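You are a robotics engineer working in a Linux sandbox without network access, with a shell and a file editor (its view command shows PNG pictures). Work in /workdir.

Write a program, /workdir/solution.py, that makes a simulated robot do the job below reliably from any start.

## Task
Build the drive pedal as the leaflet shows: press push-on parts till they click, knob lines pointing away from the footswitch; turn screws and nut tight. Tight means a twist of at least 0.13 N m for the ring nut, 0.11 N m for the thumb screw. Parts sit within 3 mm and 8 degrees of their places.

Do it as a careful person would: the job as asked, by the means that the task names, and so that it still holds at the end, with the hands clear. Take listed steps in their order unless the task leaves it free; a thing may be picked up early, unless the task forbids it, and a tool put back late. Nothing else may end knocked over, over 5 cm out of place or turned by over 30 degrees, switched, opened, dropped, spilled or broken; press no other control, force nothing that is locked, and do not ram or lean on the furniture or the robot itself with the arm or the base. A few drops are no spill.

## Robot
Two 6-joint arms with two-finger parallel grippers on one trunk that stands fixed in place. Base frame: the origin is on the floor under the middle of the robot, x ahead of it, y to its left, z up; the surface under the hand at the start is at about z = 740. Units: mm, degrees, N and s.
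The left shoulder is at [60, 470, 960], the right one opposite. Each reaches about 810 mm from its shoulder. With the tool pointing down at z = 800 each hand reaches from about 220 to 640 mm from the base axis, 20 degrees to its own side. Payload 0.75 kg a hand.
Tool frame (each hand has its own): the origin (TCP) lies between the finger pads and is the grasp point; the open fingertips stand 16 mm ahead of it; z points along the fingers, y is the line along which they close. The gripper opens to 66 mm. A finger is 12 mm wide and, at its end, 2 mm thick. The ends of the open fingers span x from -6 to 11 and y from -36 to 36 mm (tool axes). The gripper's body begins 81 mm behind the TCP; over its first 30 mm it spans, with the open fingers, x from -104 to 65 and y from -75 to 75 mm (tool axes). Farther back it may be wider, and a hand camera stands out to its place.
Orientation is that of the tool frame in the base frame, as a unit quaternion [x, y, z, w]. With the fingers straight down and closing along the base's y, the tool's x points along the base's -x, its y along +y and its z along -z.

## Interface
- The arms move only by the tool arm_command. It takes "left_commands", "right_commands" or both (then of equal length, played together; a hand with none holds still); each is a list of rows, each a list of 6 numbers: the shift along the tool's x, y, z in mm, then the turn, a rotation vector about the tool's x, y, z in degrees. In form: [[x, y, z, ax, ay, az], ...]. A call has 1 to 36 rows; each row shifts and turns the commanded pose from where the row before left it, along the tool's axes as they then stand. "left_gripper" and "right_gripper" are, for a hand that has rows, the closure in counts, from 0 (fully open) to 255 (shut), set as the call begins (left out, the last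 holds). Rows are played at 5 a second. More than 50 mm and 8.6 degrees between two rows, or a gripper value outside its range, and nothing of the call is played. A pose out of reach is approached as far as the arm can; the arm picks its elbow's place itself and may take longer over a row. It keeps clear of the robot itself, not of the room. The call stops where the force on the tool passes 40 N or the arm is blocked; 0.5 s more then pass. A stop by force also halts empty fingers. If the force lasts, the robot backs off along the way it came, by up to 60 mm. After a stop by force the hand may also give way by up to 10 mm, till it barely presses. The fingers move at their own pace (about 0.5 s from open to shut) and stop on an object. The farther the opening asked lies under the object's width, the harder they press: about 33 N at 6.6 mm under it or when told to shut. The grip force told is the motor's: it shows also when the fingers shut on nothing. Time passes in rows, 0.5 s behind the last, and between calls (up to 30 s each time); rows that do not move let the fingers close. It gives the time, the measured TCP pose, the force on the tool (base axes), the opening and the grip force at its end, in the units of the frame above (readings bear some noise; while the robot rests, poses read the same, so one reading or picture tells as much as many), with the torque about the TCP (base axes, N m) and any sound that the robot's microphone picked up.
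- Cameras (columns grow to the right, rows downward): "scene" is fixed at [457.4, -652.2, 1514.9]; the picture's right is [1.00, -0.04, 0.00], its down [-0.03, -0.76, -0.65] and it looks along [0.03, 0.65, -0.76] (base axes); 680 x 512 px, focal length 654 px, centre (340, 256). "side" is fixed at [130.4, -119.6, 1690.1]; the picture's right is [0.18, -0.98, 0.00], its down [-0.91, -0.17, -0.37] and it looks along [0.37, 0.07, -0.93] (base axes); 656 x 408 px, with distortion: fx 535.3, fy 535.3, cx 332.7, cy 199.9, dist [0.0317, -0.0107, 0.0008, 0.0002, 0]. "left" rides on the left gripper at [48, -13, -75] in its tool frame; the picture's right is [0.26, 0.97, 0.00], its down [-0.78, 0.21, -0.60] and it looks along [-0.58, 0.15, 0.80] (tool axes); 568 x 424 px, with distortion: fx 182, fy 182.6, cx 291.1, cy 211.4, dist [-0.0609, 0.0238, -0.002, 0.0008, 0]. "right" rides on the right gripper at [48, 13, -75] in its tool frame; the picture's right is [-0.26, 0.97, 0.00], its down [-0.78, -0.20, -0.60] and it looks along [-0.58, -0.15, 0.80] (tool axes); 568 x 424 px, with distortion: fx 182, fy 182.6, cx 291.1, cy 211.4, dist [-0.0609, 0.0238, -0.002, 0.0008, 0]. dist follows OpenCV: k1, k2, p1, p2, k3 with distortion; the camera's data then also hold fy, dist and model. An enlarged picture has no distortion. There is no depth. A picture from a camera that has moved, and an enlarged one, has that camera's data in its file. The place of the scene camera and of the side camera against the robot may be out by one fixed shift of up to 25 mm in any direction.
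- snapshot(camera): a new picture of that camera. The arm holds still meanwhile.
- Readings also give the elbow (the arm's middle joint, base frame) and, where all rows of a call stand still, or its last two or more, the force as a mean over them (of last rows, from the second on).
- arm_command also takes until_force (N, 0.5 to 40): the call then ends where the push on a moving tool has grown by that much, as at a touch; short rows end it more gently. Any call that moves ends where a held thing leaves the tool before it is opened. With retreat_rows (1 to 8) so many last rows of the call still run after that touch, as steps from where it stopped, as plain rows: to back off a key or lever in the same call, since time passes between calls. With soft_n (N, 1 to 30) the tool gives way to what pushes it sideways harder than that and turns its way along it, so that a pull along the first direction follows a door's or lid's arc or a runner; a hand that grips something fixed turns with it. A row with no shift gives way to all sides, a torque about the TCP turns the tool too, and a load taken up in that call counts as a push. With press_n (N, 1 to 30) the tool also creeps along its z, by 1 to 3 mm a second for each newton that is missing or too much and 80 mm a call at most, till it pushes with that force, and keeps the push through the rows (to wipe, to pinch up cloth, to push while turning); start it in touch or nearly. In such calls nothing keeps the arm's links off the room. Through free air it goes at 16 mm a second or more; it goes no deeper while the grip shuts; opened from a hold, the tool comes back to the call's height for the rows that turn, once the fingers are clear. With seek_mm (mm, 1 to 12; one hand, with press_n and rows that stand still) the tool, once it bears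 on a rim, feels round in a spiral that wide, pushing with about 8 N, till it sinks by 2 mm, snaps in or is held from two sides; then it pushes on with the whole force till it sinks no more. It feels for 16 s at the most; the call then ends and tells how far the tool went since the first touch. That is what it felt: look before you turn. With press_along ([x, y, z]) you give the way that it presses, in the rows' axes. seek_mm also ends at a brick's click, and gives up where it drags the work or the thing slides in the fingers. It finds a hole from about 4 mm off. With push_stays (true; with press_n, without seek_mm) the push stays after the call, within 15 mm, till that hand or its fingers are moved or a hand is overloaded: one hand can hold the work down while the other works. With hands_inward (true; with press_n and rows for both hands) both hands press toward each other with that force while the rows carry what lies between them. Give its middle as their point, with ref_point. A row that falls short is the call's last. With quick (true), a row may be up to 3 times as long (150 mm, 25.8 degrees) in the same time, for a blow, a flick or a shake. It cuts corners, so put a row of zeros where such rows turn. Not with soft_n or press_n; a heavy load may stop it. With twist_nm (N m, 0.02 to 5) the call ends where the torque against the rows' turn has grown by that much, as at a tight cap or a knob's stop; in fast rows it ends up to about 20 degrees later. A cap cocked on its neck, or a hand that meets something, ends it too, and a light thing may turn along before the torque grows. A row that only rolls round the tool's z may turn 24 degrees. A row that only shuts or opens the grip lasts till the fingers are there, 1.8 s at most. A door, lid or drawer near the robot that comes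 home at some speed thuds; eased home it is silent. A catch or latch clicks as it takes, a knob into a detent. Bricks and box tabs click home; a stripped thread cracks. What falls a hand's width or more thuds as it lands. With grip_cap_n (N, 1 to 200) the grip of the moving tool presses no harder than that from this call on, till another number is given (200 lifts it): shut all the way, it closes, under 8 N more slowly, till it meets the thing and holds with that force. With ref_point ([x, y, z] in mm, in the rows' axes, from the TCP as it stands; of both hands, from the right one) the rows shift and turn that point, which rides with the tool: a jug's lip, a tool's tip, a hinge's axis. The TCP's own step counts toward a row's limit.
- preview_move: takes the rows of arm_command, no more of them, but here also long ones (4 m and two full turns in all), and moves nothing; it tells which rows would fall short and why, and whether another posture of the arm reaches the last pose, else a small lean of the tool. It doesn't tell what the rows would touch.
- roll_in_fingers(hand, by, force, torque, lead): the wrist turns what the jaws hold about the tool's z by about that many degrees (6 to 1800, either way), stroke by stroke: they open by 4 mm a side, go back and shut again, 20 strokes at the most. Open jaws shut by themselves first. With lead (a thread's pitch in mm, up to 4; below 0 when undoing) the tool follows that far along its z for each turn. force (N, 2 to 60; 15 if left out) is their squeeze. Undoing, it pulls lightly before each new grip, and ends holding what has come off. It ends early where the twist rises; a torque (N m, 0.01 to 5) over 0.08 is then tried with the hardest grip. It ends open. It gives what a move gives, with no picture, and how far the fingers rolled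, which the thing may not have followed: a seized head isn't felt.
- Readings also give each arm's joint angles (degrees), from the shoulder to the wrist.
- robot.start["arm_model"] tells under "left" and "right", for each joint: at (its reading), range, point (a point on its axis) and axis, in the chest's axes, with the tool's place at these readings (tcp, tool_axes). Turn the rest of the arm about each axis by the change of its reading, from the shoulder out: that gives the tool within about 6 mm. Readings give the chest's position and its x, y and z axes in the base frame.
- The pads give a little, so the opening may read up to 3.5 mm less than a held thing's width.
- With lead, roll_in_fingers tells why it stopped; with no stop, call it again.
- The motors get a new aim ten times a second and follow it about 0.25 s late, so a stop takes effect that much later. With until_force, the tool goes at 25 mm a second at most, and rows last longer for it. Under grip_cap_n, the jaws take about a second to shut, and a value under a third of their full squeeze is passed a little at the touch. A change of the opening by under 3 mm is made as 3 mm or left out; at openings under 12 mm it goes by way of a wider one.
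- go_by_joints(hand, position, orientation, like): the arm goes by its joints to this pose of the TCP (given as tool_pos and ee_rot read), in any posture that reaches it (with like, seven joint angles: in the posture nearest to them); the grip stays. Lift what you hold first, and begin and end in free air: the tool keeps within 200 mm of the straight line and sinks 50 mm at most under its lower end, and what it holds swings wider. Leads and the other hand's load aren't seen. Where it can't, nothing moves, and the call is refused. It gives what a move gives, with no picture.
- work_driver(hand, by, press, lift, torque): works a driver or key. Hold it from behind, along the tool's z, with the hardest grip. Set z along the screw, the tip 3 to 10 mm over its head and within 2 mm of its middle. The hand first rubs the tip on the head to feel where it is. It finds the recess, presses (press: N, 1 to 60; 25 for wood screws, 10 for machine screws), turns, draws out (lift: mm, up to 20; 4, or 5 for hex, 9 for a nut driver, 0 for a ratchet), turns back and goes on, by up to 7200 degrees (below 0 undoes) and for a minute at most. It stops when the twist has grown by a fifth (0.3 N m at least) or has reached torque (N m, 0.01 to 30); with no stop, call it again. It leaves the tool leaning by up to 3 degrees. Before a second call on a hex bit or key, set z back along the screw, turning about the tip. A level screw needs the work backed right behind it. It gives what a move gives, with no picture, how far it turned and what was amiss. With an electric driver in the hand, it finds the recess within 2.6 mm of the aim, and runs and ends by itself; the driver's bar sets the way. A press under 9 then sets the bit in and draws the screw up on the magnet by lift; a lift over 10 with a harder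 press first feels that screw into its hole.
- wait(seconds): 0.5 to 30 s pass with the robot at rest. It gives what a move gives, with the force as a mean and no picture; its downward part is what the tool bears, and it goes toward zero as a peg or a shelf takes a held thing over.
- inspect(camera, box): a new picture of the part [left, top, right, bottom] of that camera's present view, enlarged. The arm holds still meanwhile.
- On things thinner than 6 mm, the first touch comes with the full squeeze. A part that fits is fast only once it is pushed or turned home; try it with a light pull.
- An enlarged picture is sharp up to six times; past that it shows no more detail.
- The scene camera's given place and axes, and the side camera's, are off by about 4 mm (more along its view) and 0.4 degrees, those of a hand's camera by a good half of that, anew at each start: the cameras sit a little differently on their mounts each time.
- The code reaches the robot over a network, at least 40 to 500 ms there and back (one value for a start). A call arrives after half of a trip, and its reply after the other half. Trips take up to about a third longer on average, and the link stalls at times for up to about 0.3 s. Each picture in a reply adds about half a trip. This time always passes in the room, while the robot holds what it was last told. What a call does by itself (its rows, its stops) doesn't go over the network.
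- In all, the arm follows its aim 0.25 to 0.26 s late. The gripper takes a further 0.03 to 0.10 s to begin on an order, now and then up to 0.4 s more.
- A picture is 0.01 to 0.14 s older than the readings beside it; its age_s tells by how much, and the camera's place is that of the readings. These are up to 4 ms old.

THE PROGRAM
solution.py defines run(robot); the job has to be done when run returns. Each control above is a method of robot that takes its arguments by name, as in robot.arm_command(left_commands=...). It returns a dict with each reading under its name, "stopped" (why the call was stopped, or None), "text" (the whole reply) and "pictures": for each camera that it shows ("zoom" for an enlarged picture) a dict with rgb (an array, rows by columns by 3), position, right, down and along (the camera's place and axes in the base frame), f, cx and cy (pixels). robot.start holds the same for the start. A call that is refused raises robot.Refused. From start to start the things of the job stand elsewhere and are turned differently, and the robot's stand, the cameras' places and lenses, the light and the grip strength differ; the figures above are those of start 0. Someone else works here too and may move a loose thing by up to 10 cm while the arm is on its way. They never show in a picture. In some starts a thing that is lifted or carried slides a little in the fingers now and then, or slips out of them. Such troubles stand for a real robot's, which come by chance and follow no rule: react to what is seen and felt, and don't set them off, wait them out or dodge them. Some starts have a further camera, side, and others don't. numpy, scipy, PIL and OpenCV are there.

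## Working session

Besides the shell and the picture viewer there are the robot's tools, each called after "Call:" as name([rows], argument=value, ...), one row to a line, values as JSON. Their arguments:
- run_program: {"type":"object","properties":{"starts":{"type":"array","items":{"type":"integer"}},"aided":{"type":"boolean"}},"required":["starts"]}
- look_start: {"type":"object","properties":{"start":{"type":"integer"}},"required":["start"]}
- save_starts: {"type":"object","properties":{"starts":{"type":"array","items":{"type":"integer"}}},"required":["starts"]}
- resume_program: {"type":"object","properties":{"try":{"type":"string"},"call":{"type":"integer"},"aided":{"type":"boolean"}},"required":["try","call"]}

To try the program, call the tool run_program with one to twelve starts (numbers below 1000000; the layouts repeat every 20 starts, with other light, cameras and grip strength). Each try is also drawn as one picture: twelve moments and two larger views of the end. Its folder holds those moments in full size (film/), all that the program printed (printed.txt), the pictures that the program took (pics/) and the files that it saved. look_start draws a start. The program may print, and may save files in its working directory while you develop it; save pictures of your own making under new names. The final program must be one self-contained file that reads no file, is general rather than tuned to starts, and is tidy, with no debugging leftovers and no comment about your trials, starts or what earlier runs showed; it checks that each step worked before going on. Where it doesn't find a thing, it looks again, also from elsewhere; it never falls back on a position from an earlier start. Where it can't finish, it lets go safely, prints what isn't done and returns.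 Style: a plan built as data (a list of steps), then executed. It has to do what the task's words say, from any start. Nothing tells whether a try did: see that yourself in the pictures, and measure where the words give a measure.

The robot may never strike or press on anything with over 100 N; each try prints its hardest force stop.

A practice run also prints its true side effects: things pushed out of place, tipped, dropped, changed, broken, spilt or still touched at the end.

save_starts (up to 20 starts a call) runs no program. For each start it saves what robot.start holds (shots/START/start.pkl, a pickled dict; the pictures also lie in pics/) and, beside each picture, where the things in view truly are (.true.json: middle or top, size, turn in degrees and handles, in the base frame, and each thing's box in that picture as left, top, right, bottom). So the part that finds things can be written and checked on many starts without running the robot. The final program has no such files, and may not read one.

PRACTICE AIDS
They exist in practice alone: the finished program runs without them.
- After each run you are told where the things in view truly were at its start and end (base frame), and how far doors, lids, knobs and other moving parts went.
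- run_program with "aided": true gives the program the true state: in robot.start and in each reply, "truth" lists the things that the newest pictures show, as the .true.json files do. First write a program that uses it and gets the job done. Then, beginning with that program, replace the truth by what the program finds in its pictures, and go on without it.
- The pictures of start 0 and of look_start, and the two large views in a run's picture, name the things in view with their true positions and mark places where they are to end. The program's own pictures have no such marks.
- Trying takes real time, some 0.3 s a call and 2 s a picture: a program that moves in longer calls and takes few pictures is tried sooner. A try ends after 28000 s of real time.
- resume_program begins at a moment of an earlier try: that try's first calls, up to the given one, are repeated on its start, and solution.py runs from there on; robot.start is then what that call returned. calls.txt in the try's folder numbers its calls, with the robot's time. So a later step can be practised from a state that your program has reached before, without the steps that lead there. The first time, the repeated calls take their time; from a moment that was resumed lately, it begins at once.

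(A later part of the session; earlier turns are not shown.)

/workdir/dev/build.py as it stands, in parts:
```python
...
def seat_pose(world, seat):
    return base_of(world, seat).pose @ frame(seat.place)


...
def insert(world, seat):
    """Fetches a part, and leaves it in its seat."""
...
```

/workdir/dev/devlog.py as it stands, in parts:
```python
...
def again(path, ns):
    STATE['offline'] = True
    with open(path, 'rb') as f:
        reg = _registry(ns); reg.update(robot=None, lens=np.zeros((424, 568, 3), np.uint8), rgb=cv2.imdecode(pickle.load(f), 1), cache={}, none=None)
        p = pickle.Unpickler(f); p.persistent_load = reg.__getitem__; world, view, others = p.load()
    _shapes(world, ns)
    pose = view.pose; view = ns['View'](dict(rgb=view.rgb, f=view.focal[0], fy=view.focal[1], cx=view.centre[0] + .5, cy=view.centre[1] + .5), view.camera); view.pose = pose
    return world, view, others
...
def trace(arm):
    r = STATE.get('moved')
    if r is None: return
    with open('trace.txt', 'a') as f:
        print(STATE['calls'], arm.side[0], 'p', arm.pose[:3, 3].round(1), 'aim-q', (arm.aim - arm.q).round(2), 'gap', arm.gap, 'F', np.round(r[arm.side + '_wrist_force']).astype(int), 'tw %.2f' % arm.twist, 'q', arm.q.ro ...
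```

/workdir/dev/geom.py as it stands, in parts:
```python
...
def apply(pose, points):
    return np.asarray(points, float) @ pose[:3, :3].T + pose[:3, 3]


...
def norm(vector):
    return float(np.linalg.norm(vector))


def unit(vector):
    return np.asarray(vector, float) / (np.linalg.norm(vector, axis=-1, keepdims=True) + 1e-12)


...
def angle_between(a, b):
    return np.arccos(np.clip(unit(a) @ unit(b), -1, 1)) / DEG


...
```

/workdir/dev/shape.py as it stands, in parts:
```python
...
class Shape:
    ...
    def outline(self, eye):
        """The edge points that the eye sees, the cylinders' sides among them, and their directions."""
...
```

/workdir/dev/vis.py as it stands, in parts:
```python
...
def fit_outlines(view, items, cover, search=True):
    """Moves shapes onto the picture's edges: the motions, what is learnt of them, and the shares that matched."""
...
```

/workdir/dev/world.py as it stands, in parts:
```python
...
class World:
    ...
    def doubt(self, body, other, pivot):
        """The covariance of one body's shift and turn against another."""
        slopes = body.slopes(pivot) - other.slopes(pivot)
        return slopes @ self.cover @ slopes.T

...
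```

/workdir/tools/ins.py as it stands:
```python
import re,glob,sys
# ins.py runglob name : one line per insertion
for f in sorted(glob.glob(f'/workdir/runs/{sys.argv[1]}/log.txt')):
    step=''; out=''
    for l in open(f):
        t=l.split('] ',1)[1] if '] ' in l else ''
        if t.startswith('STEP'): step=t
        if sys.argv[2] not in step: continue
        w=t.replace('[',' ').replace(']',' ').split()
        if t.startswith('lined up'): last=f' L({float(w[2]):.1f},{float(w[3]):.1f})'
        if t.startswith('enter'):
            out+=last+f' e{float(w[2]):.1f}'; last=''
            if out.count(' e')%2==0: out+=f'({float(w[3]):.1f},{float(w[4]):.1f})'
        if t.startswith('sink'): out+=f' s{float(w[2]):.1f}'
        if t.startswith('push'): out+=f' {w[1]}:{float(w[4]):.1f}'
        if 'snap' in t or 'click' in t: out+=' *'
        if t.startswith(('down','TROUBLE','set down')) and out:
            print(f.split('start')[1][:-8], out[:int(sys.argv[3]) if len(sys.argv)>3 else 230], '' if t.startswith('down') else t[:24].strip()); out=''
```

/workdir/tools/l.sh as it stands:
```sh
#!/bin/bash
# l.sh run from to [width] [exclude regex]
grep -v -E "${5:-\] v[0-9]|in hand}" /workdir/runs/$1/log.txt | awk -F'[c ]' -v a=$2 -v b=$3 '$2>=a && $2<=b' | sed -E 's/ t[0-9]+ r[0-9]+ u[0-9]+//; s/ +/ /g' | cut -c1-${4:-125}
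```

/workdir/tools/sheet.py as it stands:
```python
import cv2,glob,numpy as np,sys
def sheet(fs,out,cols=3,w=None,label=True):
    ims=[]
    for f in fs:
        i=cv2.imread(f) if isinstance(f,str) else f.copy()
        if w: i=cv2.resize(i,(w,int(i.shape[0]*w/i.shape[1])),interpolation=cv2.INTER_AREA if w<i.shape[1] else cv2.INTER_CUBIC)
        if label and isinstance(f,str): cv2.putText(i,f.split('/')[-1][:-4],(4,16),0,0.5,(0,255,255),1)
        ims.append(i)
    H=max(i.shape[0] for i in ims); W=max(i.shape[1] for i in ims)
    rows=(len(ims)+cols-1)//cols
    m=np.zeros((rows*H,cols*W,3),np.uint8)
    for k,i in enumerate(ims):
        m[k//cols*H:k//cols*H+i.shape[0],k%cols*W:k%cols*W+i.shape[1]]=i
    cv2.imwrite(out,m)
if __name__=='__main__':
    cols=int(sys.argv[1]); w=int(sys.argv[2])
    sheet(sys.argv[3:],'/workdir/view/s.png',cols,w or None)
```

```bash
cd /workdir; for n in transistor lamp capacitor; do python3 tools/ins.py '045_start*' "$n" 900; done | python3 -c "
import sys,re,collections
rows=[l.rstrip() for l in sys.stdin]
print(collections.Counter(r.count('L(') for r in rows))
for r in rows:
    if r.count('L(')>2 or '*' not in r: print(re.sub(r' e[0-9.]+ e',' e',re.sub(r'( [0-9]+:[-0-9.]+)( [0-9]+:[-0-9.]+)+( [0-9]+:[-0-9.]+)',r'\1..\3',r))[:235])
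"
```

```text
Counter({1: 51, 0: 13, 2: 7, 8: 5, 7: 1, 6: 1, 3: 1, 5: 1})
73  L(0.0,-0.6) e4.5(1.1,1.6) L(-0.0,-0.3) e4.6(0.9,1.6) L(-0.1,-0.2) e4.4(0.2,0.8) L(-0.1,-0.2) e4.5(-0.0,0.8) L(-0.0,-0.4) e5.9(-0.3,0.1) L(-0.3,-0.4) e4.4(0.4,0.8) L(0.0,-0.4) e4.3(0.5,0.5) L(-0.3,-0.2) e4.3(0.6,1.4) TROUBLE the tra
76  L(2.0,-2.1) e-3.2 e-3.8(0.5,-0.3) s-6.2
79  L(0.2,-0.3) e4.6(0.8,1.4) L(-0.3,0.1) e3.6(0.9,0.0) L(-0.3,0.2) e4.3(0.7,1.8) L(0.2,-0.5) e4.6(0.7,1.2) L(-0.0,0.2) e4.0(-0.1,0.5) L(-0.3,-0.1) e4.6(0.5,0.5) L(0.1,-0.4) e3.9(0.4,0.7) L(0.1,-0.1) e4.7(1.3,1.9) TROUBLE the transisto
80  L(-0.3,0.3) e4.2(1.4,0.8) L(-0.1,0.4) e4.3(1.8,0.2) L(-0.1,0.2) e4.4(1.7,1.0) L(0.2,-0.0) e4.3(2.2,0.1) L(0.1,0.2) e3.6(1.2,0.2) L(-0.2,-0.4) e4.6(1.4,0.4) L(0.3,0.1) e2.7(1.2,-0.3) s1.3 s1.3 4:1.2 * * 7:0.3
80  L(-0.1,-0.0) e4.0(0.9,0.2) L(0.2,0.5) e4.2(1.2,0.6) L(-0.0,-0.1) e4.1(1.2,0.3) L(-0.3,0.2) e4.0(1.2,0.4) L(-0.3,-0.2) e4.0(2.1,0.3) L(0.1,0.2) e4.7(2.3,-0.2) L(0.4,0.2) e4.3(1.4,-0.0) L(-0.1,-0.3) e4.0(1.0,0.3) TROUBLE the transist
81  L(-0.2,0.2) e5.0(0.9,1.7) L(-0.2,0.2) e4.9(0.9,1.9) L(-0.1,0.1) e4.0(-0.1,-0.1) L(0.3,0.2) e4.9(0.8,0.4) L(-0.3,0.2) e4.4(0.1,0.1) L(0.4,-0.1) e2.4(-0.3,-0.0) s1.7 4:1.6.. 13:1.2 * 16:0.0
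83  L(-0.2,0.2) e4.2(1.4,0.9) L(0.4,-0.5) e4.7(1.3,1.3) L(0.3,0.2) e4.4(1.9,0.7) L(0.3,0.3) e4.6(1.6,-0.0) L(0.1,-0.1) e3.7(0.5,1.3) L(0.1,-0.1) e4.8(1.5,1.1) L(0.5,-0.1) e3.5(0.7,1.1) L(0.4,0.2) e4.5(1.7,0.2) TROUBLE the transistor d
73  4:1.7.. 28:1.2 TROUBLE the lamp is not
73  4:2.1.. 28:1.6 TROUBLE the lamp is not
73  4:1.4.. 25:1.0 TROUBLE the lamp is not
73  4:1.4.. 25:1.1 TROUBLE the lamp is not
73  4:3.4.. 31:3.1 TROUBLE the lamp is not
75  L(0.4,0.3) e3.6(0.2,-0.2) L(0.3,-0.2) e3.6(1.0,0.3) L(0.1,-0.1) e1.6(0.6,-0.1) s1.4 4:1.3 * 7:-0.0
78  L(0.6,-0.4) e5.3(0.2,0.1) L(-0.3,-0.4) e5.6(0.6,-0.0) L(0.1,0.0) e6.4(1.2,0.8) L(0.3,-0.1) e6.1(2.1,0.7) L(-0.1,-0.2) e2.6(0.8,-0.8) s2.4 4:2.4.. 13:1.7 * 16:0.8
81  4:1.6.. 31:1.2 TROUBLE the lamp is not
81  4:1.8.. 31:1.3 TROUBLE the lamp is not
81  4:1.8.. 25:1.4 TROUBLE the lamp is not
83  4:2.0.. 28:1.9 TROUBLE the lamp is not
83  4:1.6.. 28:1.6 TROUBLE the lamp is not
83  4:1.8.. 28:1.7 TROUBLE the lamp is not
83  4:1.8.. 25:1.7 TROUBLE the lamp is not
83  4:1.5.. 28:1.2 TROUBLE the lamp is not
76  L(0.4,-0.2) e4.4(0.8,1.6) L(0.0,-0.3) e4.6(0.5,1.5) L(-0.4,0.3) e4.3(1.1,2.1) L(0.2,-0.2) e4.3(1.0,1.9) L(-0.4,-0.1) e4.4(0.9,1.9) L(-0.3,-0.2) e4.7(0.7,1.4) L(-0.1,-0.3) e4.7(0.5,1.8) L(-0.0,-0.1) e1.9(0.1,0.6) s1.4 4:1.0 * 7:0.0
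```

```bash
cd /workdir; tools/l.sh 045_start83 375 416 135 '\] v[0-9]|slip search|at grip|new keys|line ' | cut -c1-125; awk '$1>=381 && $1<=402' runs/045_start83/trace.txt | sed -E 's/ +/ /g; s/gap [0-9.]+ //; s/tw [-0-9.]+ //' | cut -c1-140
```

```text
[c375] enter 4.60 4.77 [ 1.21 1.22 4.77 0.38 -0.37 -0.14] F [-4 -2 5] model [-12 -4 13]
[c376] enter 4.60 4.67 [ 1.29 1.28 4.67 0.34 -0.32 -0.21] F [-4 -2 7] model [-10 -3 13]
[c381] in hand [-0.03 0.06 0.07 -0.01 0.09 0.01]
[c381] lined up [ 0.35 0.25 0.35 0.05 -0.19 0.16]
[c382] enter 4.60 4.40 [ 1.61 0.42 4.4 0.12 -0.54 -0.11] F [-2 -1 4] model [-5 -2 12]
[c383] enter 4.60 4.39 [ 1.87 0.68 4.39 0.3 -0.74 0.01] F [-2 -2 6] model [-5 -1 12]
[c389] in hand [-0.02 0.03 0.02 -0.02 0. 0.02]
[c389] lined up [-0.51 -0.34 -0.44 -0.2 0.19 0.03]
[c395] in hand [-0.07 0.05 0.04 -0.01 -0.05 0.01]
[c395] lined up [ 1.29 0.88 1.48 0.35 -0.22 -0.08]
[c398] in hand [-0.01 0.03 0.02 -0.02 -0.01 0.03]
[c398] lined up [ 0.29 0.3 -0.13 -0.16 -0.1 -0.01]
[c399] enter 4.60 5.34 [ 1.99 0.63 5.34 0.2 -0.85 -0.04] F [1 1 3] model [-7 -2 14]
[c400] enter 4.60 4.63 [ 1.61 -0.04 4.63 0.17 -0.8 0. ] F [1 0 4] model [-5 -1 12]
[c408] in hand [-0.03 0.03 0.03 -0.02 -0.04 0.02]
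[c408] lined up [ 0.11 -0.09 -0.43 -0.24 -0.18 0.05]
[c409] enter 4.60 4.02 [ 0.41 1.02 4.02 0.46 -0.38 0.15] F [-1 1 4] model [-3 -1 10]
[c410] enter 4.60 3.73 [ 0.45 1.27 3.73 0.48 -0.52 0.17] F [0 1 6] model [-4 -1 11]
[c416] in hand [ 0.02 0.01 -0.02 -0.04 0.05 0.04]
[c416] lined up [ 0.1 -0.1 -0.23 -0.25 0.25 -0.06]
382 r p [ 396.1 -170.2 779.6] aim-q [-0.07 -0.29 -0.06 0.22 0.09 -0.22] F [-2 -1 4] q [ 19.4 37.1 106.3 68.9 56.9 -136.1]
383 r p [ 396.4 -170. 779.6] aim-q [-0.06 -0.18 0.04 -0.06 -0.33 0.11] F [-2 -2 6] q [ 19.4 37.1 106.3 69.1 56.9 -136.5]
384 r p [ 396.4 -169.9 779.6] aim-q [ 0.02 -1.26 -0.23 0.14 0.11 0.02] F [ 0 0 -1] q [ 19.4 37.1 106.3 69.1 56.9 -136.5]
385 r p [ 396. -169.7 781.8] aim-q [ 0.02 -1.26 -0.26 0.13 0. 0.12] F [-2 -2 0] q [ 19.4 36.8 106.4 69. 57.1 -136.3]
386 r p [ 393.4 -169.7 781.7] aim-q [ 0.02 -1.29 -0.22 -0.12 -0.02 0.22] F [ 0 0 -1] q [ 19.5 36.8 106.6 68.9 57.3 -135.4]
387 r p [ 393.8 -170. 781.3] aim-q [ 0.02 -1.24 -0.22 -0.03 0.15 0.28] F [ 2 1 -2] q [ 19.5 36.7 106.6 68.8 57.1 -135.6]
388 r p [ 393.1 -170.4 780.9] aim-q [-0. -1.32 -0.11 0.34 0.03 -0.28] F [-2 -1 0] q [ 19.6 36.8 106.5 68.4 57.3 -134.9]
390 r p [ 394.1 -170.3 781.2] aim-q [ 0.03 -1.21 -0.25 0.16 0.23 0.01] F [-1 -1 -1] q [ 19.5 36.7 106.6 68.6 57.1 -135.2]
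391 r p [ 394.3 -170.3 781.4] aim-q [ 0.03 -1.24 -0.21 0.14 0.22 0.01] F [ 0 0 -1] q [ 19.5 36.7 106.5 68.6 57.1 -135.2]
392 r p [ 393.1 -170.9 780.9] aim-q [ 0.07 -1.27 -0.15 0.56 -0.05 0.01] F [-4 -1 -1] q [ 19.6 36.7 106.5 68.1 57.3 -135.2]
393 r p [ 394.4 -169.9 782.3] aim-q [ 0.07 -1.2 -0.23 -0.04 0.1 0.33] F [-2 -1 -2] q [ 19.5 36.7 106.5 68.6 57.3 -135.5]
394 r p [ 394.8 -169.5 782.8] aim-q [ 0.05 -1.23 0.09 0.26 -0.13 0.04] F [ 3 2 -1] q [ 19.5 36.7 106.5 68.9 57.3 -135.5]
396 r p [ 393.5 -170.2 781. ] aim-q [-0.06 -1.21 -0.2 0.31 0.28 -0.22] F [ 2 0 -1] q [ 19.6 36.7 106.6 68.4 57. -135. ]
399 r p [ 395.8 -169.4 780.5] aim-q [-0.14 -0.09 -0.02 0.18 0.24 -0.12] F [1 1 3] q [ 19.6 36.7 106.6 69. 56.5 -136.1]
400 r p [ 395.4 -170.1 779.8] aim-q [-0.07 -0.21 0.04 -0. -0.11 0.1 ] F [1 0 4] q [ 19.6 36.8 106.6 69. 56.5 -136.2]
401 r p [ 395.4 -170. 779.8] aim-q [ 0.04 -1.28 -0.22 0.09 0.07 -0.01] F [ 0 0 -2] q [ 19.6 36.8 106.6 69.1 56.6 -136.2]
402 r p [ 395.2 -169.5 781.5] aim-q [-0.02 -1.35 -0.15 0.06 0.04 0.34] F [ 3 0 -1] q [ 19.6 36.7 106.6 69. 56.8 -136.3]
```

```bash
cd /workdir; ls runs/045_start*/k*.pkl | wc -l; cat > tools/raybias.py <<'EOF'
"""How far each kind's fit wants to move along the ray, in per cent of the distance."""
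import sys,os,glob,collections; sys.path.insert(0,'/workdir/dev')
import build as M, devlog
from build import *
from multiprocessing import Pool
def one(f):
    try: w,view,others=devlog.again(f,vars(M))
    except Exception as e: return None
    p=others[0]
    if p.big or (len(sys.argv)>2 and p.name not in sys.argv[2]): return None
    held=any(a.held is p for a in w.arms)
    if not held and not p.seat and np.trace(w.doubt(p,view.camera,p.middle)[:3,:3])>6: return None
    w.fit(view,[w.mat,w.plate]+[q for q in w.parts if q.known and q.big])
    pose=seat_pose(w,p.seat) if p.seat and p.fast else p.pose
    piv=apply(pose,p.shape.middle); ray=unit(piv-view.eye)
    cover=block_diag(np.eye(3)*1+np.outer(ray,ray)*16,np.eye(3)*1.0)
    veils=w.veils(view,p)
    if len(view.outline(p.shape,pose,veils)[0])<20: return None
    step,_,m=fit_outlines(view,[(p.shape,pose,piv,veils)],cover)
    return p.name,'held' if held else 'seat' if p.seat and p.fast else 'loose',m[0],100*(step[:3]@ray)/norm(piv-view.eye),angle_between(pose[:3,2],-ray),f
fs=sorted(glob.glob(f'/workdir/runs/{sys.argv[1]}/k*.pkl'))
with Pool(2) as P: R=[r for r in P.map(one,fs[::int(os.environ.get('EVERY',2))],20) if r]
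D=collections.defaultdict(list)
for n,h,m,s,a,f in R:
    if m>0.4: D[n,h,'top' if a<45 else 'side'].append((m,s))
for k in sorted(D):
    v=np.array(D[k]); print(k,len(v),'match %.2f'%np.median(v[:,0]),'ray%% %.1f +- %.1f'%(np.median(v[:,1]),1.48*np.median(np.abs(v[:,1]-np.median(v[:,1])))))
EOF
time OMP_NUM_THREADS=1 OPENBLAS_NUM_THREADS=1 python3 tools/raybias.py '045_start*'
```

```text
2388
('battery', 'held', 'side') 1 match 0.76 ray% 0.3 +- 0.0
('battery', 'held', 'top') 53 match 0.73 ray% -0.0 +- 1.1
('battery', 'loose', 'side') 2 match 0.73 ray% 1.2 +- 0.3
('battery', 'loose', 'top') 50 match 0.72 ray% 1.0 +- 1.4
('battery', 'seat', 'side') 1 match 0.69 ray% 0.9 +- 0.0
('battery', 'seat', 'top') 18 match 0.77 ray% 2.2 +- 0.5
('blue capacitor', 'held', 'side') 23 match 0.78 ray% -0.3 +- 0.4
('blue capacitor', 'held', 'top') 3 match 0.81 ray% -2.2 +- 0.2
('blue capacitor', 'loose', 'side') 15 match 0.72 ray% -1.1 +- 0.6
('blue capacitor', 'loose', 'top') 1 match 0.78 ray% -2.2 +- 0.0
('blue capacitor', 'seat', 'side') 3 match 0.65 ray% -4.3 +- 0.0
('blue capacitor', 'seat', 'top') 2 match 0.77 ray% -2.9 +- 0.0
('cap', 'held', 'side') 2 match 0.76 ray% -2.1 +- 1.5
('cap', 'held', 'top') 13 match 0.91 ray% -0.4 +- 0.3
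('cap', 'loose', 'side') 1 match 0.81 ray% -0.7 +- 0.0
('cap', 'loose', 'top') 12 match 0.83 ray% -0.3 +- 0.4
('cap', 'seat', 'top') 2 match 0.93 ray% -1.3 +- 0.3
('knob', 'held', 'side') 1 match 0.82 ray% 0.7 +- 0.0
('knob', 'held', 'top') 70 match 0.64 ray% 0.8 +- 0.6
('knob', 'loose', 'side') 2 match 0.61 ray% 0.0 +- 0.5
('knob', 'loose', 'top') 37 match 0.66 ray% 0.5 +- 0.5
('knob', 'seat', 'top') 6 match 0.64 ray% 1.3 +- 0.6
('lamp', 'held', 'side') 23 match 0.68 ray% -1.1 +- 0.8
('lamp', 'held', 'top') 6 match 0.64 ray% -2.7 +- 0.3
('lamp', 'loose', 'side') 15 match 0.64 ray% -0.8 +- 0.9
('lamp', 'loose', 'top') 38 match 0.71 ray% -2.9 +- 0.7
('lamp', 'seat', 'side') 4 match 0.59 ray% -2.3 +- 0.6
('lamp', 'seat', 'top') 3 match 0.72 ray% -3.6 +- 0.0
('nut', 'held', 'top') 10 match 0.74 ray% -0.7 +- 0.3
('nut', 'loose', 'top') 21 match 0.70 ray% -0.5 +- 0.4
('nut', 'seat', 'top') 4 match 0.71 ray% -1.1 +- 1.2
('screw', 'held', 'side') 60 match 0.62 ray% 0.1 +- 1.7
('screw', 'held', 'top') 68 match 0.54 ray% 0.2 +- 0.5
('screw', 'loose', 'side') 25 match 0.71 ray% -0.4 +- 1.6
('screw', 'loose', 'top') 83 match 0.62 ray% -0.4 +- 0.5
('screw', 'seat', 'top') 8 match 0.65 ray% -0.4 +- 1.1
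('transistor', 'held', 'side') 100 match 0.69 ray% 0.3 +- 1.6
('transistor', 'held', 'top') 10 match 0.82 ray% -0.9 +- 0.2
('transistor', 'loose', 'side') 60 match 0.68 ray% -0.8 +- 0.6
('transistor', 'loose', 'top') 2 match 0.74 ray% -1.8 +- 0.6
('transistor', 'seat', 'side') 16 match 0.71 ray% -1.1 +- 0.2
('transistor', 'seat', 'top') 2 match 0.82 ray% -2.8 +- 0.5
('washer', 'held', 'top') 12 match 0.80 ray% -0.3 +- 0.3
('washer', 'loose', 'top') 4 match 0.82 ray% -0.1 +- 0.2
('washer', 'seat', 'top') 3 match 0.83 ray% 0.4 +- 0.2
('yellow capacitor', 'held', 'side') 5 match 0.80 ray% -0.7 +- 0.8
('yellow capacitor', 'held', 'top') 12 match 0.76 ray% -1.8 +- 0.3
('yellow capacitor', 'loose', 'side') 5 match 0.75 ray% -0.7 +- 0.3
('yellow capacitor', 'loose', 'top') 5 match 0.74 ray% -2.0 +- 0.9
('yellow capacitor', 'seat', 'side') 2 match 0.70 ray% -1.2 +- 0.4
('yellow capacitor', 'seat', 'top') 4 match 0.77 ray% -2.7 +- 0.1
real	1m28.902s
user	2m42.918s
sys	0m9.832s
```

```bash
cd /workdir; tools/l.sh 045_start73 705 772 135 'in hand|slip search|at grip|new keys|line |push (7|1.) ' | sed 's/ model.*//' | cut -c1-105; f=$(grep -E "^\[c7[1-7]. .*\] v" runs/045_start73/log.txt | sed -E 's/.*\] v([0-9]+) .*/\1/' | tail -8 | xargs printf "runs/045_start73/v%04d.jpg "); python3 tools/sheet.py 4 400 $f
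```

```text
[c706] push 22 [-0.89 -0.44 1.12 0.17 -0.16 0.05] F [ 1 0 28]
[c707] push 25 [-0.98 -0.45 1.02 0.11 -0.19 0.04] F [ 5 4 34]
[c708] ! arm_command stopped in row 4 (right hand): the force on the tool passed its limit at 42 N (the r
[c712] v187 r plate:0.76/1.1 board:0.63/0.5 lamp:0.71/3.9 chi 20
[c712] sits lamp 0.08 1.52 0.51 False
[c712] TROUBLE the lamp is not home
[c719] v188 r plate:0.69/0.5 board:0.65/0.6 lamp:0.73/2.6 chi 38
[c721] v189 r plate:0.85/1.0 board:0.57/0.2 lamp:0.71/2.4 chi 27
[c721] sits lamp 0.32 0.72 0.43 False
[c723] v190 r plate:0.47/1.0 board:0.61/0.6 lamp:0.73/3.9 chi 22
[c726] push 4 [-0.66 -0.81 1.45 -0.05 0.05 0.02] F [ 2 4 14]
[c732] push 22 [-0.83 -1.05 1.1 0.11 -0.16 0.09] F [ 5 4 30]
[c733] push 25 [-0.68 -0.95 1.05 0.18 -0.29 0.13] F [ 6 6 35]
[c737] v191 r plate:0.70/1.7 chi 3
[c738] v192 r plate:0.70/0.5 chi 2
[c740] v193 r lamp:0.67/6.1 chi 10
[c742] v194 r shell:0.95/0.6 lamp:0.73/2.5 chi 8
[c742] sits lamp 2.36 2.57 4.11 None
[c742] TROUBLE the lamp is not home
[c747] v195 r lamp:0.72/3.7 chi 3
[c749] v196 r plate:0.50/2.4 lamp:0.72/2.2 chi 13
[c749] sits lamp 3.97 3.69 4.13 False
[c751] v197 r plate:0.84/0.5 lamp:0.67/3.2 chi 7
[c754] push 4 [-0.34 -0.21 3.39 0.04 0.07 -0.04] F [-1 -1 10]
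[c760] push 22 [-0.63 -0.78 3.06 0.06 -0.19 -0.27] F [ 6 6 30]
[c761] push 25 [-0.6 -0.89 3.22 0.04 -0.3 -0.16] F [ 5 5 34]
[c762] push 28 [-0.77 -1.05 3.22 -0.07 -0.31 -0.05] F [ 4 4 32]
[c763] push 31 [-0.86 -1.14 3.13 -0.09 -0.3 -0.05] F [ 5 6 38]
[c767] v198 r plate:0.73/0.7 lamp:0.68/2.8 chi 2
[c768] v199 r plate:0.75/0.5 lamp:0.67/1.5 chi 4
[c768] sits lamp 3.98 5.33 4.50 False
[c770] v200 r plate:0.83/0.4 lamp:0.69/1.7 chi 2
[c772] v201 r lamp:0.72/1.9 chi 9
[c772] sits lamp 3.83 3.77 4.02 False
[c772] TROUBLE the lamp is not home
[c772] GAVE UP 7 the lamp is not home
```

View /workdir/view/s.png

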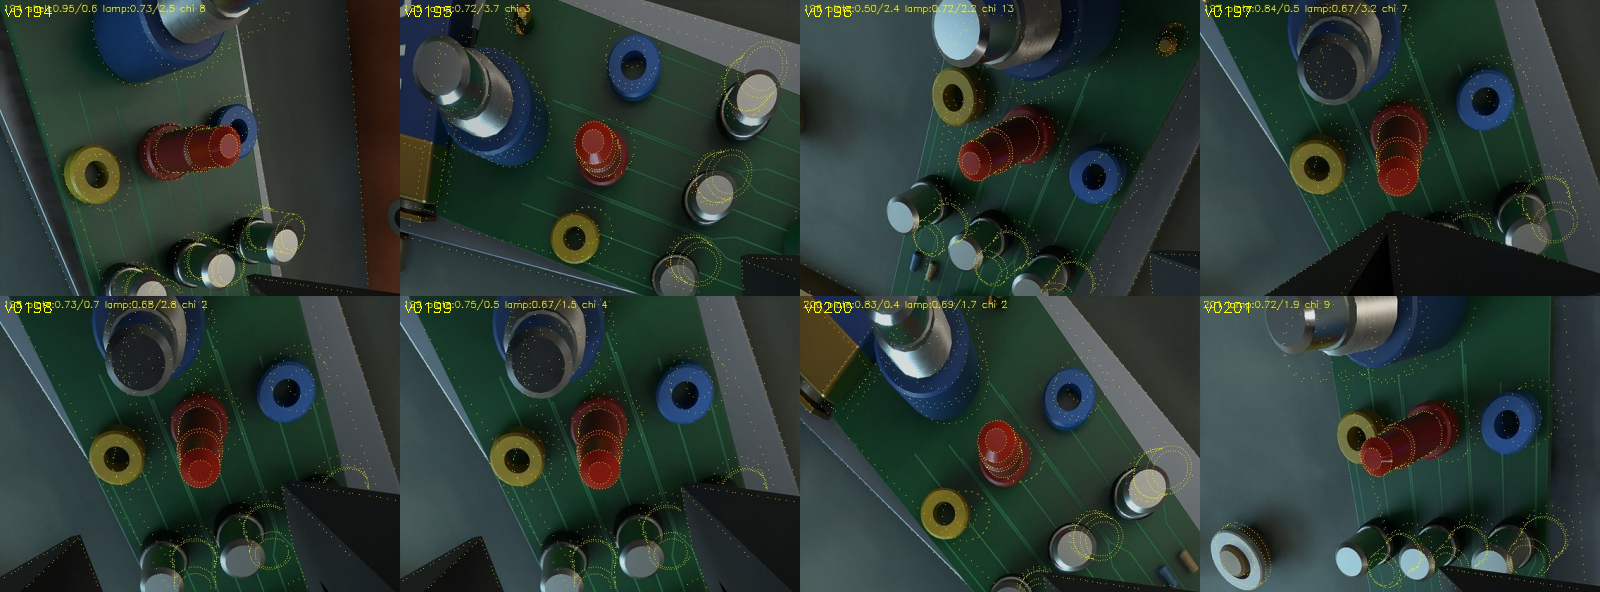

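```bash
cd /workdir; f(){ tools/l.sh $1 $2 $3 ${4:-110} "${5:-in hand|slip search|at grip|new keys|line |push }" | sed 's/ model.*//' ; }; f 045_start77 540 600 110; grep -h "  ! .*stopped in" runs/045_start{75,76,79}/log.txt | sed -E 's/ t[0-9]+ r[0-9]+ u[0-9]+//' | cut -c1-200
```

```text
[c540] ! arm_command None snap
[c541] down (1.2842656847063283, 0.5010196817841006, 0.5867652305495653)
[c544] v167 r mat:0.63/0.3 blue capacitor:0.61/0.5 chi 2
[c544] sits blue capacitor 1.14 0.79 0.88 True
[c544] SAVED p9 call 544
[c544] STEP 10 check the battery at (-63, 0) on the plate
[c546] v168 r mat:0.52/0.8 plate:0.83/0.7 board:0.58/0.3 battery:0.69/0.6 chi 17
[c548] v169 r mat:0.74/0.5 plate:0.71/0.5 board:0.54/0.7 battery:0.53/1.1 chi 46
[c548] sits battery 0.61 0.25 4.36 True
[c548] TROUBLE the battery is not in its place
[c551] sits battery 0.61 0.25 4.36 False
[c553] v170 r mat:0.47/1.2 plate:0.74/0.3 shell:0.91/0.4 board:0.58/0.3 battery:0.76/0.5 chi 12
[c556] v171 r mat:0.84/0.6 plate:0.72/0.5 board:0.61/0.6 battery:0.64/1.3 chi 30
[c556] direct battery inf
[c556] by stopover inf
[c558] v172 r mat:0.68/0.4 plate:0.65/0.5 board:0.51/0.3 shell:0.72/0.7 chi 13
[c560] v173 r mat:0.84/0.8 plate:0.66/0.7 board:0.50/0.4 shell:0.67/1.0 chi 37
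[c560] take shell right cost 10.52 z [ 0. 0. -1.] [-0. -0.01 -1. ] [ 0. 0. 12.] [403.69 -75.64 766.79]
[c563] v174 r mat:0.82/0.4 plate:0.45/0.3 board:0.56/0.4 shell:0.74/0.2 chi 5
[c568] gap 57.40 58
[c570] v175 r mat:0.83/0.2 board:0.58/0.1 shell:0.76/0.1 chi 3
[c572] v176 r mat:0.73/0.3 board:0.52/0.4 shell:0.77/0.0 chi 7
[c573] set down [-0.3 -0.96 1.3 -0.05 0.02 0.16]
[c577] v177 r mat:0.73/0.5 plate:0.72/0.5 board:0.61/0.3 battery:0.74/1.1 chi 8
[c580] v178 r mat:0.62/0.6 plate:0.74/0.6 shell:0.90/0.5 board:0.57/0.5 battery:0.73/0.9 chi 12
[c580] direct battery inf
[c580] by stopover inf
[c582] v179 r mat:0.72/0.4 plate:0.62/0.4 board:0.55/0.4 shell:0.73/0.6 chi 9
[c584] v180 r mat:0.90/0.4 plate:0.79/0.4 board:0.62/0.7 shell:0.82/0.4 chi 7
[c584] take shell right cost 10.55 z [ 0. 0. -1.] [ 0. 0.01 -1. ] [ 0. 0. 12.] [367.56 -62.52 766.41]
[c587] v181 r mat:0.81/0.4 board:0.49/0.3 shell:0.73/0.4 chi 10
[c591] gap 57.40 58
[c593] v182 r mat:0.77/0.2 board:0.52/0.2 shell:0.75/0.3 chi 4
[c595] v183 r mat:0.79/0.1 board:0.51/0.2 shell:0.75/0.0 chi 3
[c596] set down [-0.09 0. 0.96 -0.17 0.28 0.25]
[c600] v184 r mat:0.52/0.9 plate:0.71/0.7 board:0.53/0.6 battery:0.66/0.9 chi 16
[c232]   ! arm_command stopped in row 8 (right hand): the held thing left the tool; the commanded pose is now the measured one None
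[c158]   ! arm_command stopped in row 15 (left hand): the held thing left the tool; the commanded pose is now the measured one None
[c573]   ! arm_command stopped in row 8 (right hand): the force on the tool passed its limit at 49 N (the readings are from after the stop); the commanded pose is now the measured one None
[c254]   ! arm_command stopped in row 6 (right hand): the held thing left the tool; the commanded pose is now the measured one None
```

```bash
cd /workdir; tools/l.sh 045_start74 0 306 90 'zzz' | grep -E "new " | cut -c1-70 | tr '\n' ';'; ls runs/045_start74/film | head -20; python3 -c "
import cv2,glob
f=sorted(glob.glob('/workdir/runs/045_start74/film/*'))
print([ (x.split('/')[-1],cv2.imread(x).shape) for x in f[-3:] if x.endswith('png')])"
```

```text
[c47] v19 r new knob 0.55 [ 493. -423. 747.];[c47] v20 r new knob 0.57 [ 419. -398. 747.];[c49] v22 r new lamp 0.76 [ 614. -326. 771.];[c53] v25 r new blue capacitor 0.66 [ 655. -208. 745.];[c55] v27 r new nut 0.86 [ 544. -209. 759.];[c55] v28 r new yellow capacitor 0.70 [ 575. -289. 755.];[c61] v32 r new cap 0.63 [ 386. -113. 746.];[c63] v34 r new washer 0.97 [ 546. -155. 758.];[c65] v36 r new screw 0.69 [ 524. -125. 756.];[c65] v37 r new knob 0.60 [ 503. -213. 757.];[c97] v52 l new transistor 0.40 [655. 73. 746.];[c100] v54 r new transistor 0.47 [ 638. -180. 754.];[c102] v56 r new transistor 0.42 [ 664. -258. 746.];[c104] v58 r new yellow capacitor 0.62 [ 521. -294. 754.];00_0s.png
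01_88s.png
02_204s.png
03_538s.png
04_928s.png
05_1283s.png
06_1759s.png
07_2418s.png
08_3148s.png
09_3874s.png
10_4529s.png
11_5251s.png
[('09_3874s.png', (400, 640, 3)), ('10_4529s.png', (400, 640, 3)), ('11_5251s.png', (400, 640, 3))]
```

Call:
look_start(start=74)

```text
clock: 0.0
left_tool_pos: [347.3, 69.6, 995.8]
left_ee_rot: [0.0, 1.0, 0.006, -0.003]
left_wrist_force: [-1.0, 1.1, -0.5]
left_moment: [-0.03, 0.02, -0.01]
left_finger_gap: 66.0
left_finger_force: 0.1
left_joint angles: [54.4, 28.5, 0.0, 61.4, -0.1, 90.9, 54.3]
left_elbow: [174.1, 311.2, 1194.9]
right_tool_pos: [336.2, -248.4, 1031.8]
right_ee_rot: [0.0, 1.0, -0.002, -0.004]
right_wrist_force: [1.0, -0.4, 0.0]
right_moment: [-0.01, -0.01, 0.03]
right_finger_gap: 66.0
right_finger_force: 0.1
right_joint angles: [38.7, -0.5, 0.0, 96.0, 0.1, 85.0, 38.6]
right_elbow: [105.2, -434.1, 1260.0]
chest position: [0.1, -0.1, 959.9]
chest axes: [[1.0, 0.0, 0.0], [0.0, 1.0, 0.0], [0.0, 0.0, 1.0]]
pictures: runs/046_start74/pics/000_scene.png, runs/046_start74/pics/000_right.png, runs/046_start74/pics/000_left.png, runs/046_start74/pics/000_side.png
```

```bash
cd /workdir; python3 tools/sheet.py 4 400 runs/045_start74/v00{55,56,57,58,59,60,61,62}.jpg
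```

```text
(no output)
```

View /workdir/view/s.png

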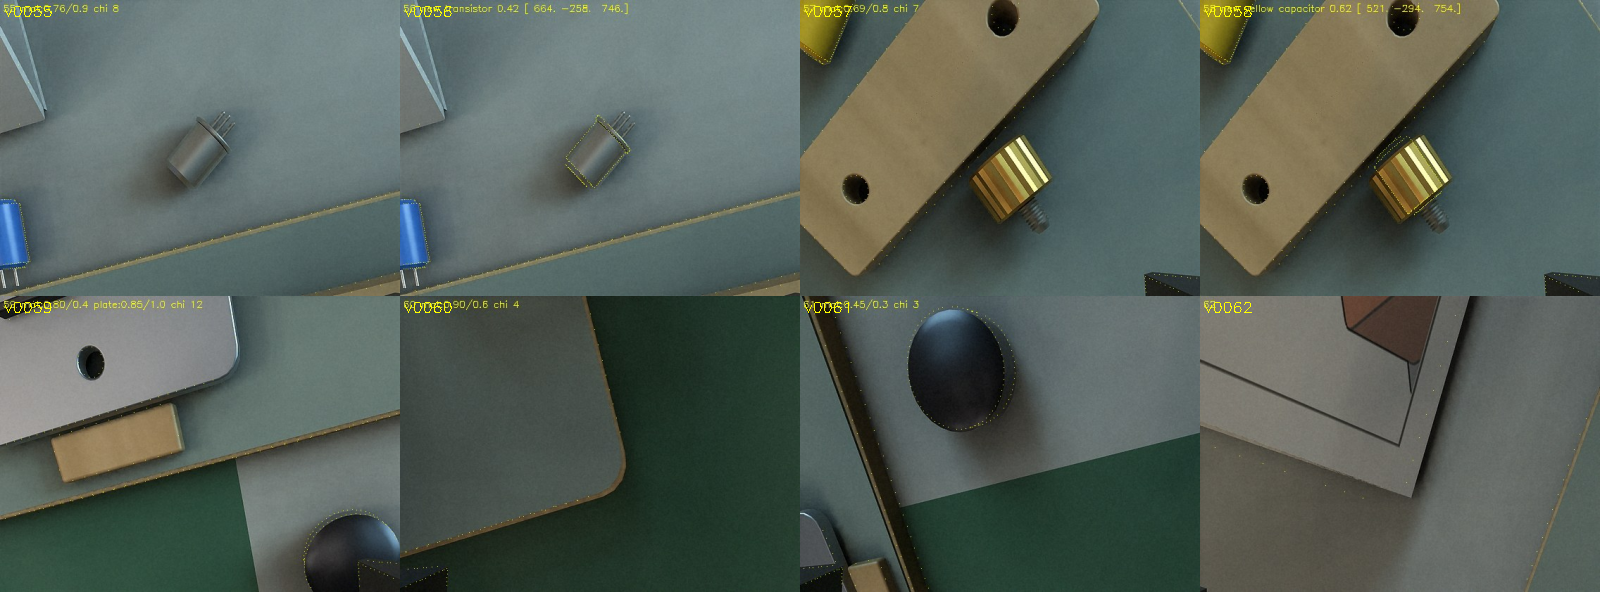

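```bash
cd /workdir; sed -n '/def circle/,/def box/p;/def outline/,/def sketch/p' dev/shape.py; for s in 75 76 79; do grep -A14 "left the tool" runs/045_start$s/log.txt | grep -E "battery|TROUBLE" | sed -E 's/ t[0-9]+ r[0-9]+ u[0-9]+//' | cut -c1-130 | head -4; done
```

```text
    def circle(self, x, y, z, radius):
        self.tag = f'circle {x},{y},{z},{radius}'  # DEV
        angles = np.linspace(0, 2 * np.pi, int(np.clip(radius * 9 / self.spacing, 14, 64)), endpoint=False)
        c, s = np.cos(angles), np.sin(angles)
        return self.edge(np.c_[x + radius * c, y + radius * s, z + 0 * c], np.c_[-s, c, 0 * c])

    def core(self, x, y, radius, low, high):
        """An upright cylinder that shows no edges."""
        self.rods = np.vstack([self.rods, [x, y, radius, low, high]])
        return self.include([(x - radius, y - radius, low), (x + radius, y + radius, high)])

    def rod(self, x, y, radius, low, high, bevel=0.0, foot=True, top=True):
        """An upright cylinder with a bevelled top."""
        count = max(2, int((high - low - bevel) / (0.7 * self.spacing)))
        levels = low + (np.arange(count) + 0.5) / count * (high - low - bevel)
        self.mantles = np.vstack([self.mantles] + [[x, y, z, radius, side] for z in levels for side in (1, -1)])
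        self.mtags += [f'mantle {x},{y},{low}-{high},{radius}'] * (2 * count)  # DEV
        self.core(x, y, radius, low, high - bevel)
        if foot:
            self.circle(x, y, low, radius)
        if top:
            self.circle(x, y, high - bevel, radius)
        if top and bevel:
            self.circle(x, y, high, radius - bevel).core(x, y, radius - bevel, low, high)
        return self

    def box(self, x0, x1, y0, y1, low, high):
    def outline(self, eye):
        """The edge points that the eye sees, the cylinders' sides among them, and their directions."""
        towards = eye[:2] - self.mantles[:, :2]
        distance = np.linalg.norm(towards, axis=1) + 1e-9
        radius, side = self.mantles[:, 3], self.mantles[:, 4]
        angle = np.arctan2(towards[:, 1], towards[:, 0]) + side * np.arccos(np.minimum(radius / distance, 1))
        sides = self.mantles[:, :3] + np.c_[radius * np.cos(angle), radius * np.sin(angle), 0 * angle]
        points = np.vstack([self.points, sides])
        tangents = np.vstack([self.tangents, np.tile(EZ, (len(sides), 1))])
        across = np.linalg.norm(np.cross(tangents, unit(eye - points)), axis=1)
        seen = ~self.hides(points, eye) & (across > (np.arange(len(points)) * 0.618034) % 1)
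        self.seen = np.flatnonzero(seen)  # DEV
        return points[seen], tangents[seen]

    def sketch(self, viewpoint, count=72):
[c232] TROUBLE the arm was stopped (stopped in row 8 (right hand): the held thing left the tool; the commanded pose is now the mea
[c241] v98 r battery:0.85/1.0 chi 0
[c243] v99 r mat:0.54/0.6 shell:0.93/0.5 battery:0.66/1.5 chi 31
[c245] v100 r mat:0.56/0.2 battery:0.93/2.3 chi 14
[c158] TROUBLE the arm was stopped (stopped in row 15 (left hand): the held thing left the tool; the commanded pose is now the mea
[c167] v85 l mat:0.64/0.2 battery:0.83/0.5 chi 1
[c169] v86 l battery:0.76/2.6 chi 23
[c254] TROUBLE the arm was stopped (stopped in row 6 (right hand): the held thing left the tool; the commanded pose is now the mea
[c263] v98 l mat:0.98/0.4 battery:0.73/3.6 chi 4
[c265] v99 l mat:0.75/1.1 battery:0.57/3.0 chi 43
[c267] v100 l mat:0.98/0.2 battery:0.75/2.5 chi 7
```

```bash
cd /workdir && wc dev/*.py && cat solution.py && ls tools && cat tools/ed.py
```

```text
   287   1763  14713 dev/arm.py
    36     90   1861 dev/arm0.py
   286   1501  12840 dev/build.py
    94    610   5481 dev/devlog.py
    18     53    846 dev/dv.py
   247   1810  14422 dev/find.py
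   111    375   2893 dev/geom.py
   448   3068  22690 dev/grasp.py
    49    134   2359 dev/kin.py
    21     64   1133 dev/lab.py
   120    793   5992 dev/mat.py
   143    813   5189 dev/models.py
   159    940   6998 dev/motion.py
    23    116   1167 dev/off.py
   289   1731  13493 dev/search.py
   164   1142   9006 dev/shape.py
   203   1310  11224 dev/vis.py
   144    752   6586 dev/world.py
  2842  17065 138893 total
import sys, os; sys.path.insert(0,'/workdir/dev')
import build as M, devlog
from build import *
def run(robot):
    devlog.STATE.update(limit=9000, patience=25)
    EXP.update(truth=lambda part: '')
    w=make_world(devlog.Counted(robot))
    for n,step in enumerate(PLAN):
        say('STEP',n,step.title)
        t=carry_out(w,step)
        if t:
            say('GAVE UP',n,t); print('GAVE UP',n,t); break
        devlog.save(w,f'p{n}',vars(M))
    else: print('built; troubles', devlog.STATE.get('troubles',0))
    carry_out(w,CLEAR_HANDS)
__pycache__
bench.py
bundle.py
close.py
cols.py
drift.py
ed.py
fing.py
fing2.py
fing3.py
fric.py
geofit.py
handfit.py
ins.py
kinfit.py
l.sh
leaf.py
m2.py
miss.py
mkset.py
montage.py
ortho.py
partfit.py
plot.py
prep.py
prof.py
raybias.py
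replay.py
sheet.py
surv.py
tri.py
truths.py
def sub(path, old, new, count=1):
    s=open('/workdir/dev/'+path).read()
    assert old in s, (path, old)
    open('/workdir/dev/'+path,'w').write(s.replace(old,new,count))
def between(path, first, last, new):
    """Replaces from the text first up to (not including) the text last."""
    s=open('/workdir/dev/'+path).read(); a=s.index(first); b=s.index(last,a) if last else len(s)
    open('/workdir/dev/'+path,'w').write(s[:a]+new+s[b:])
```

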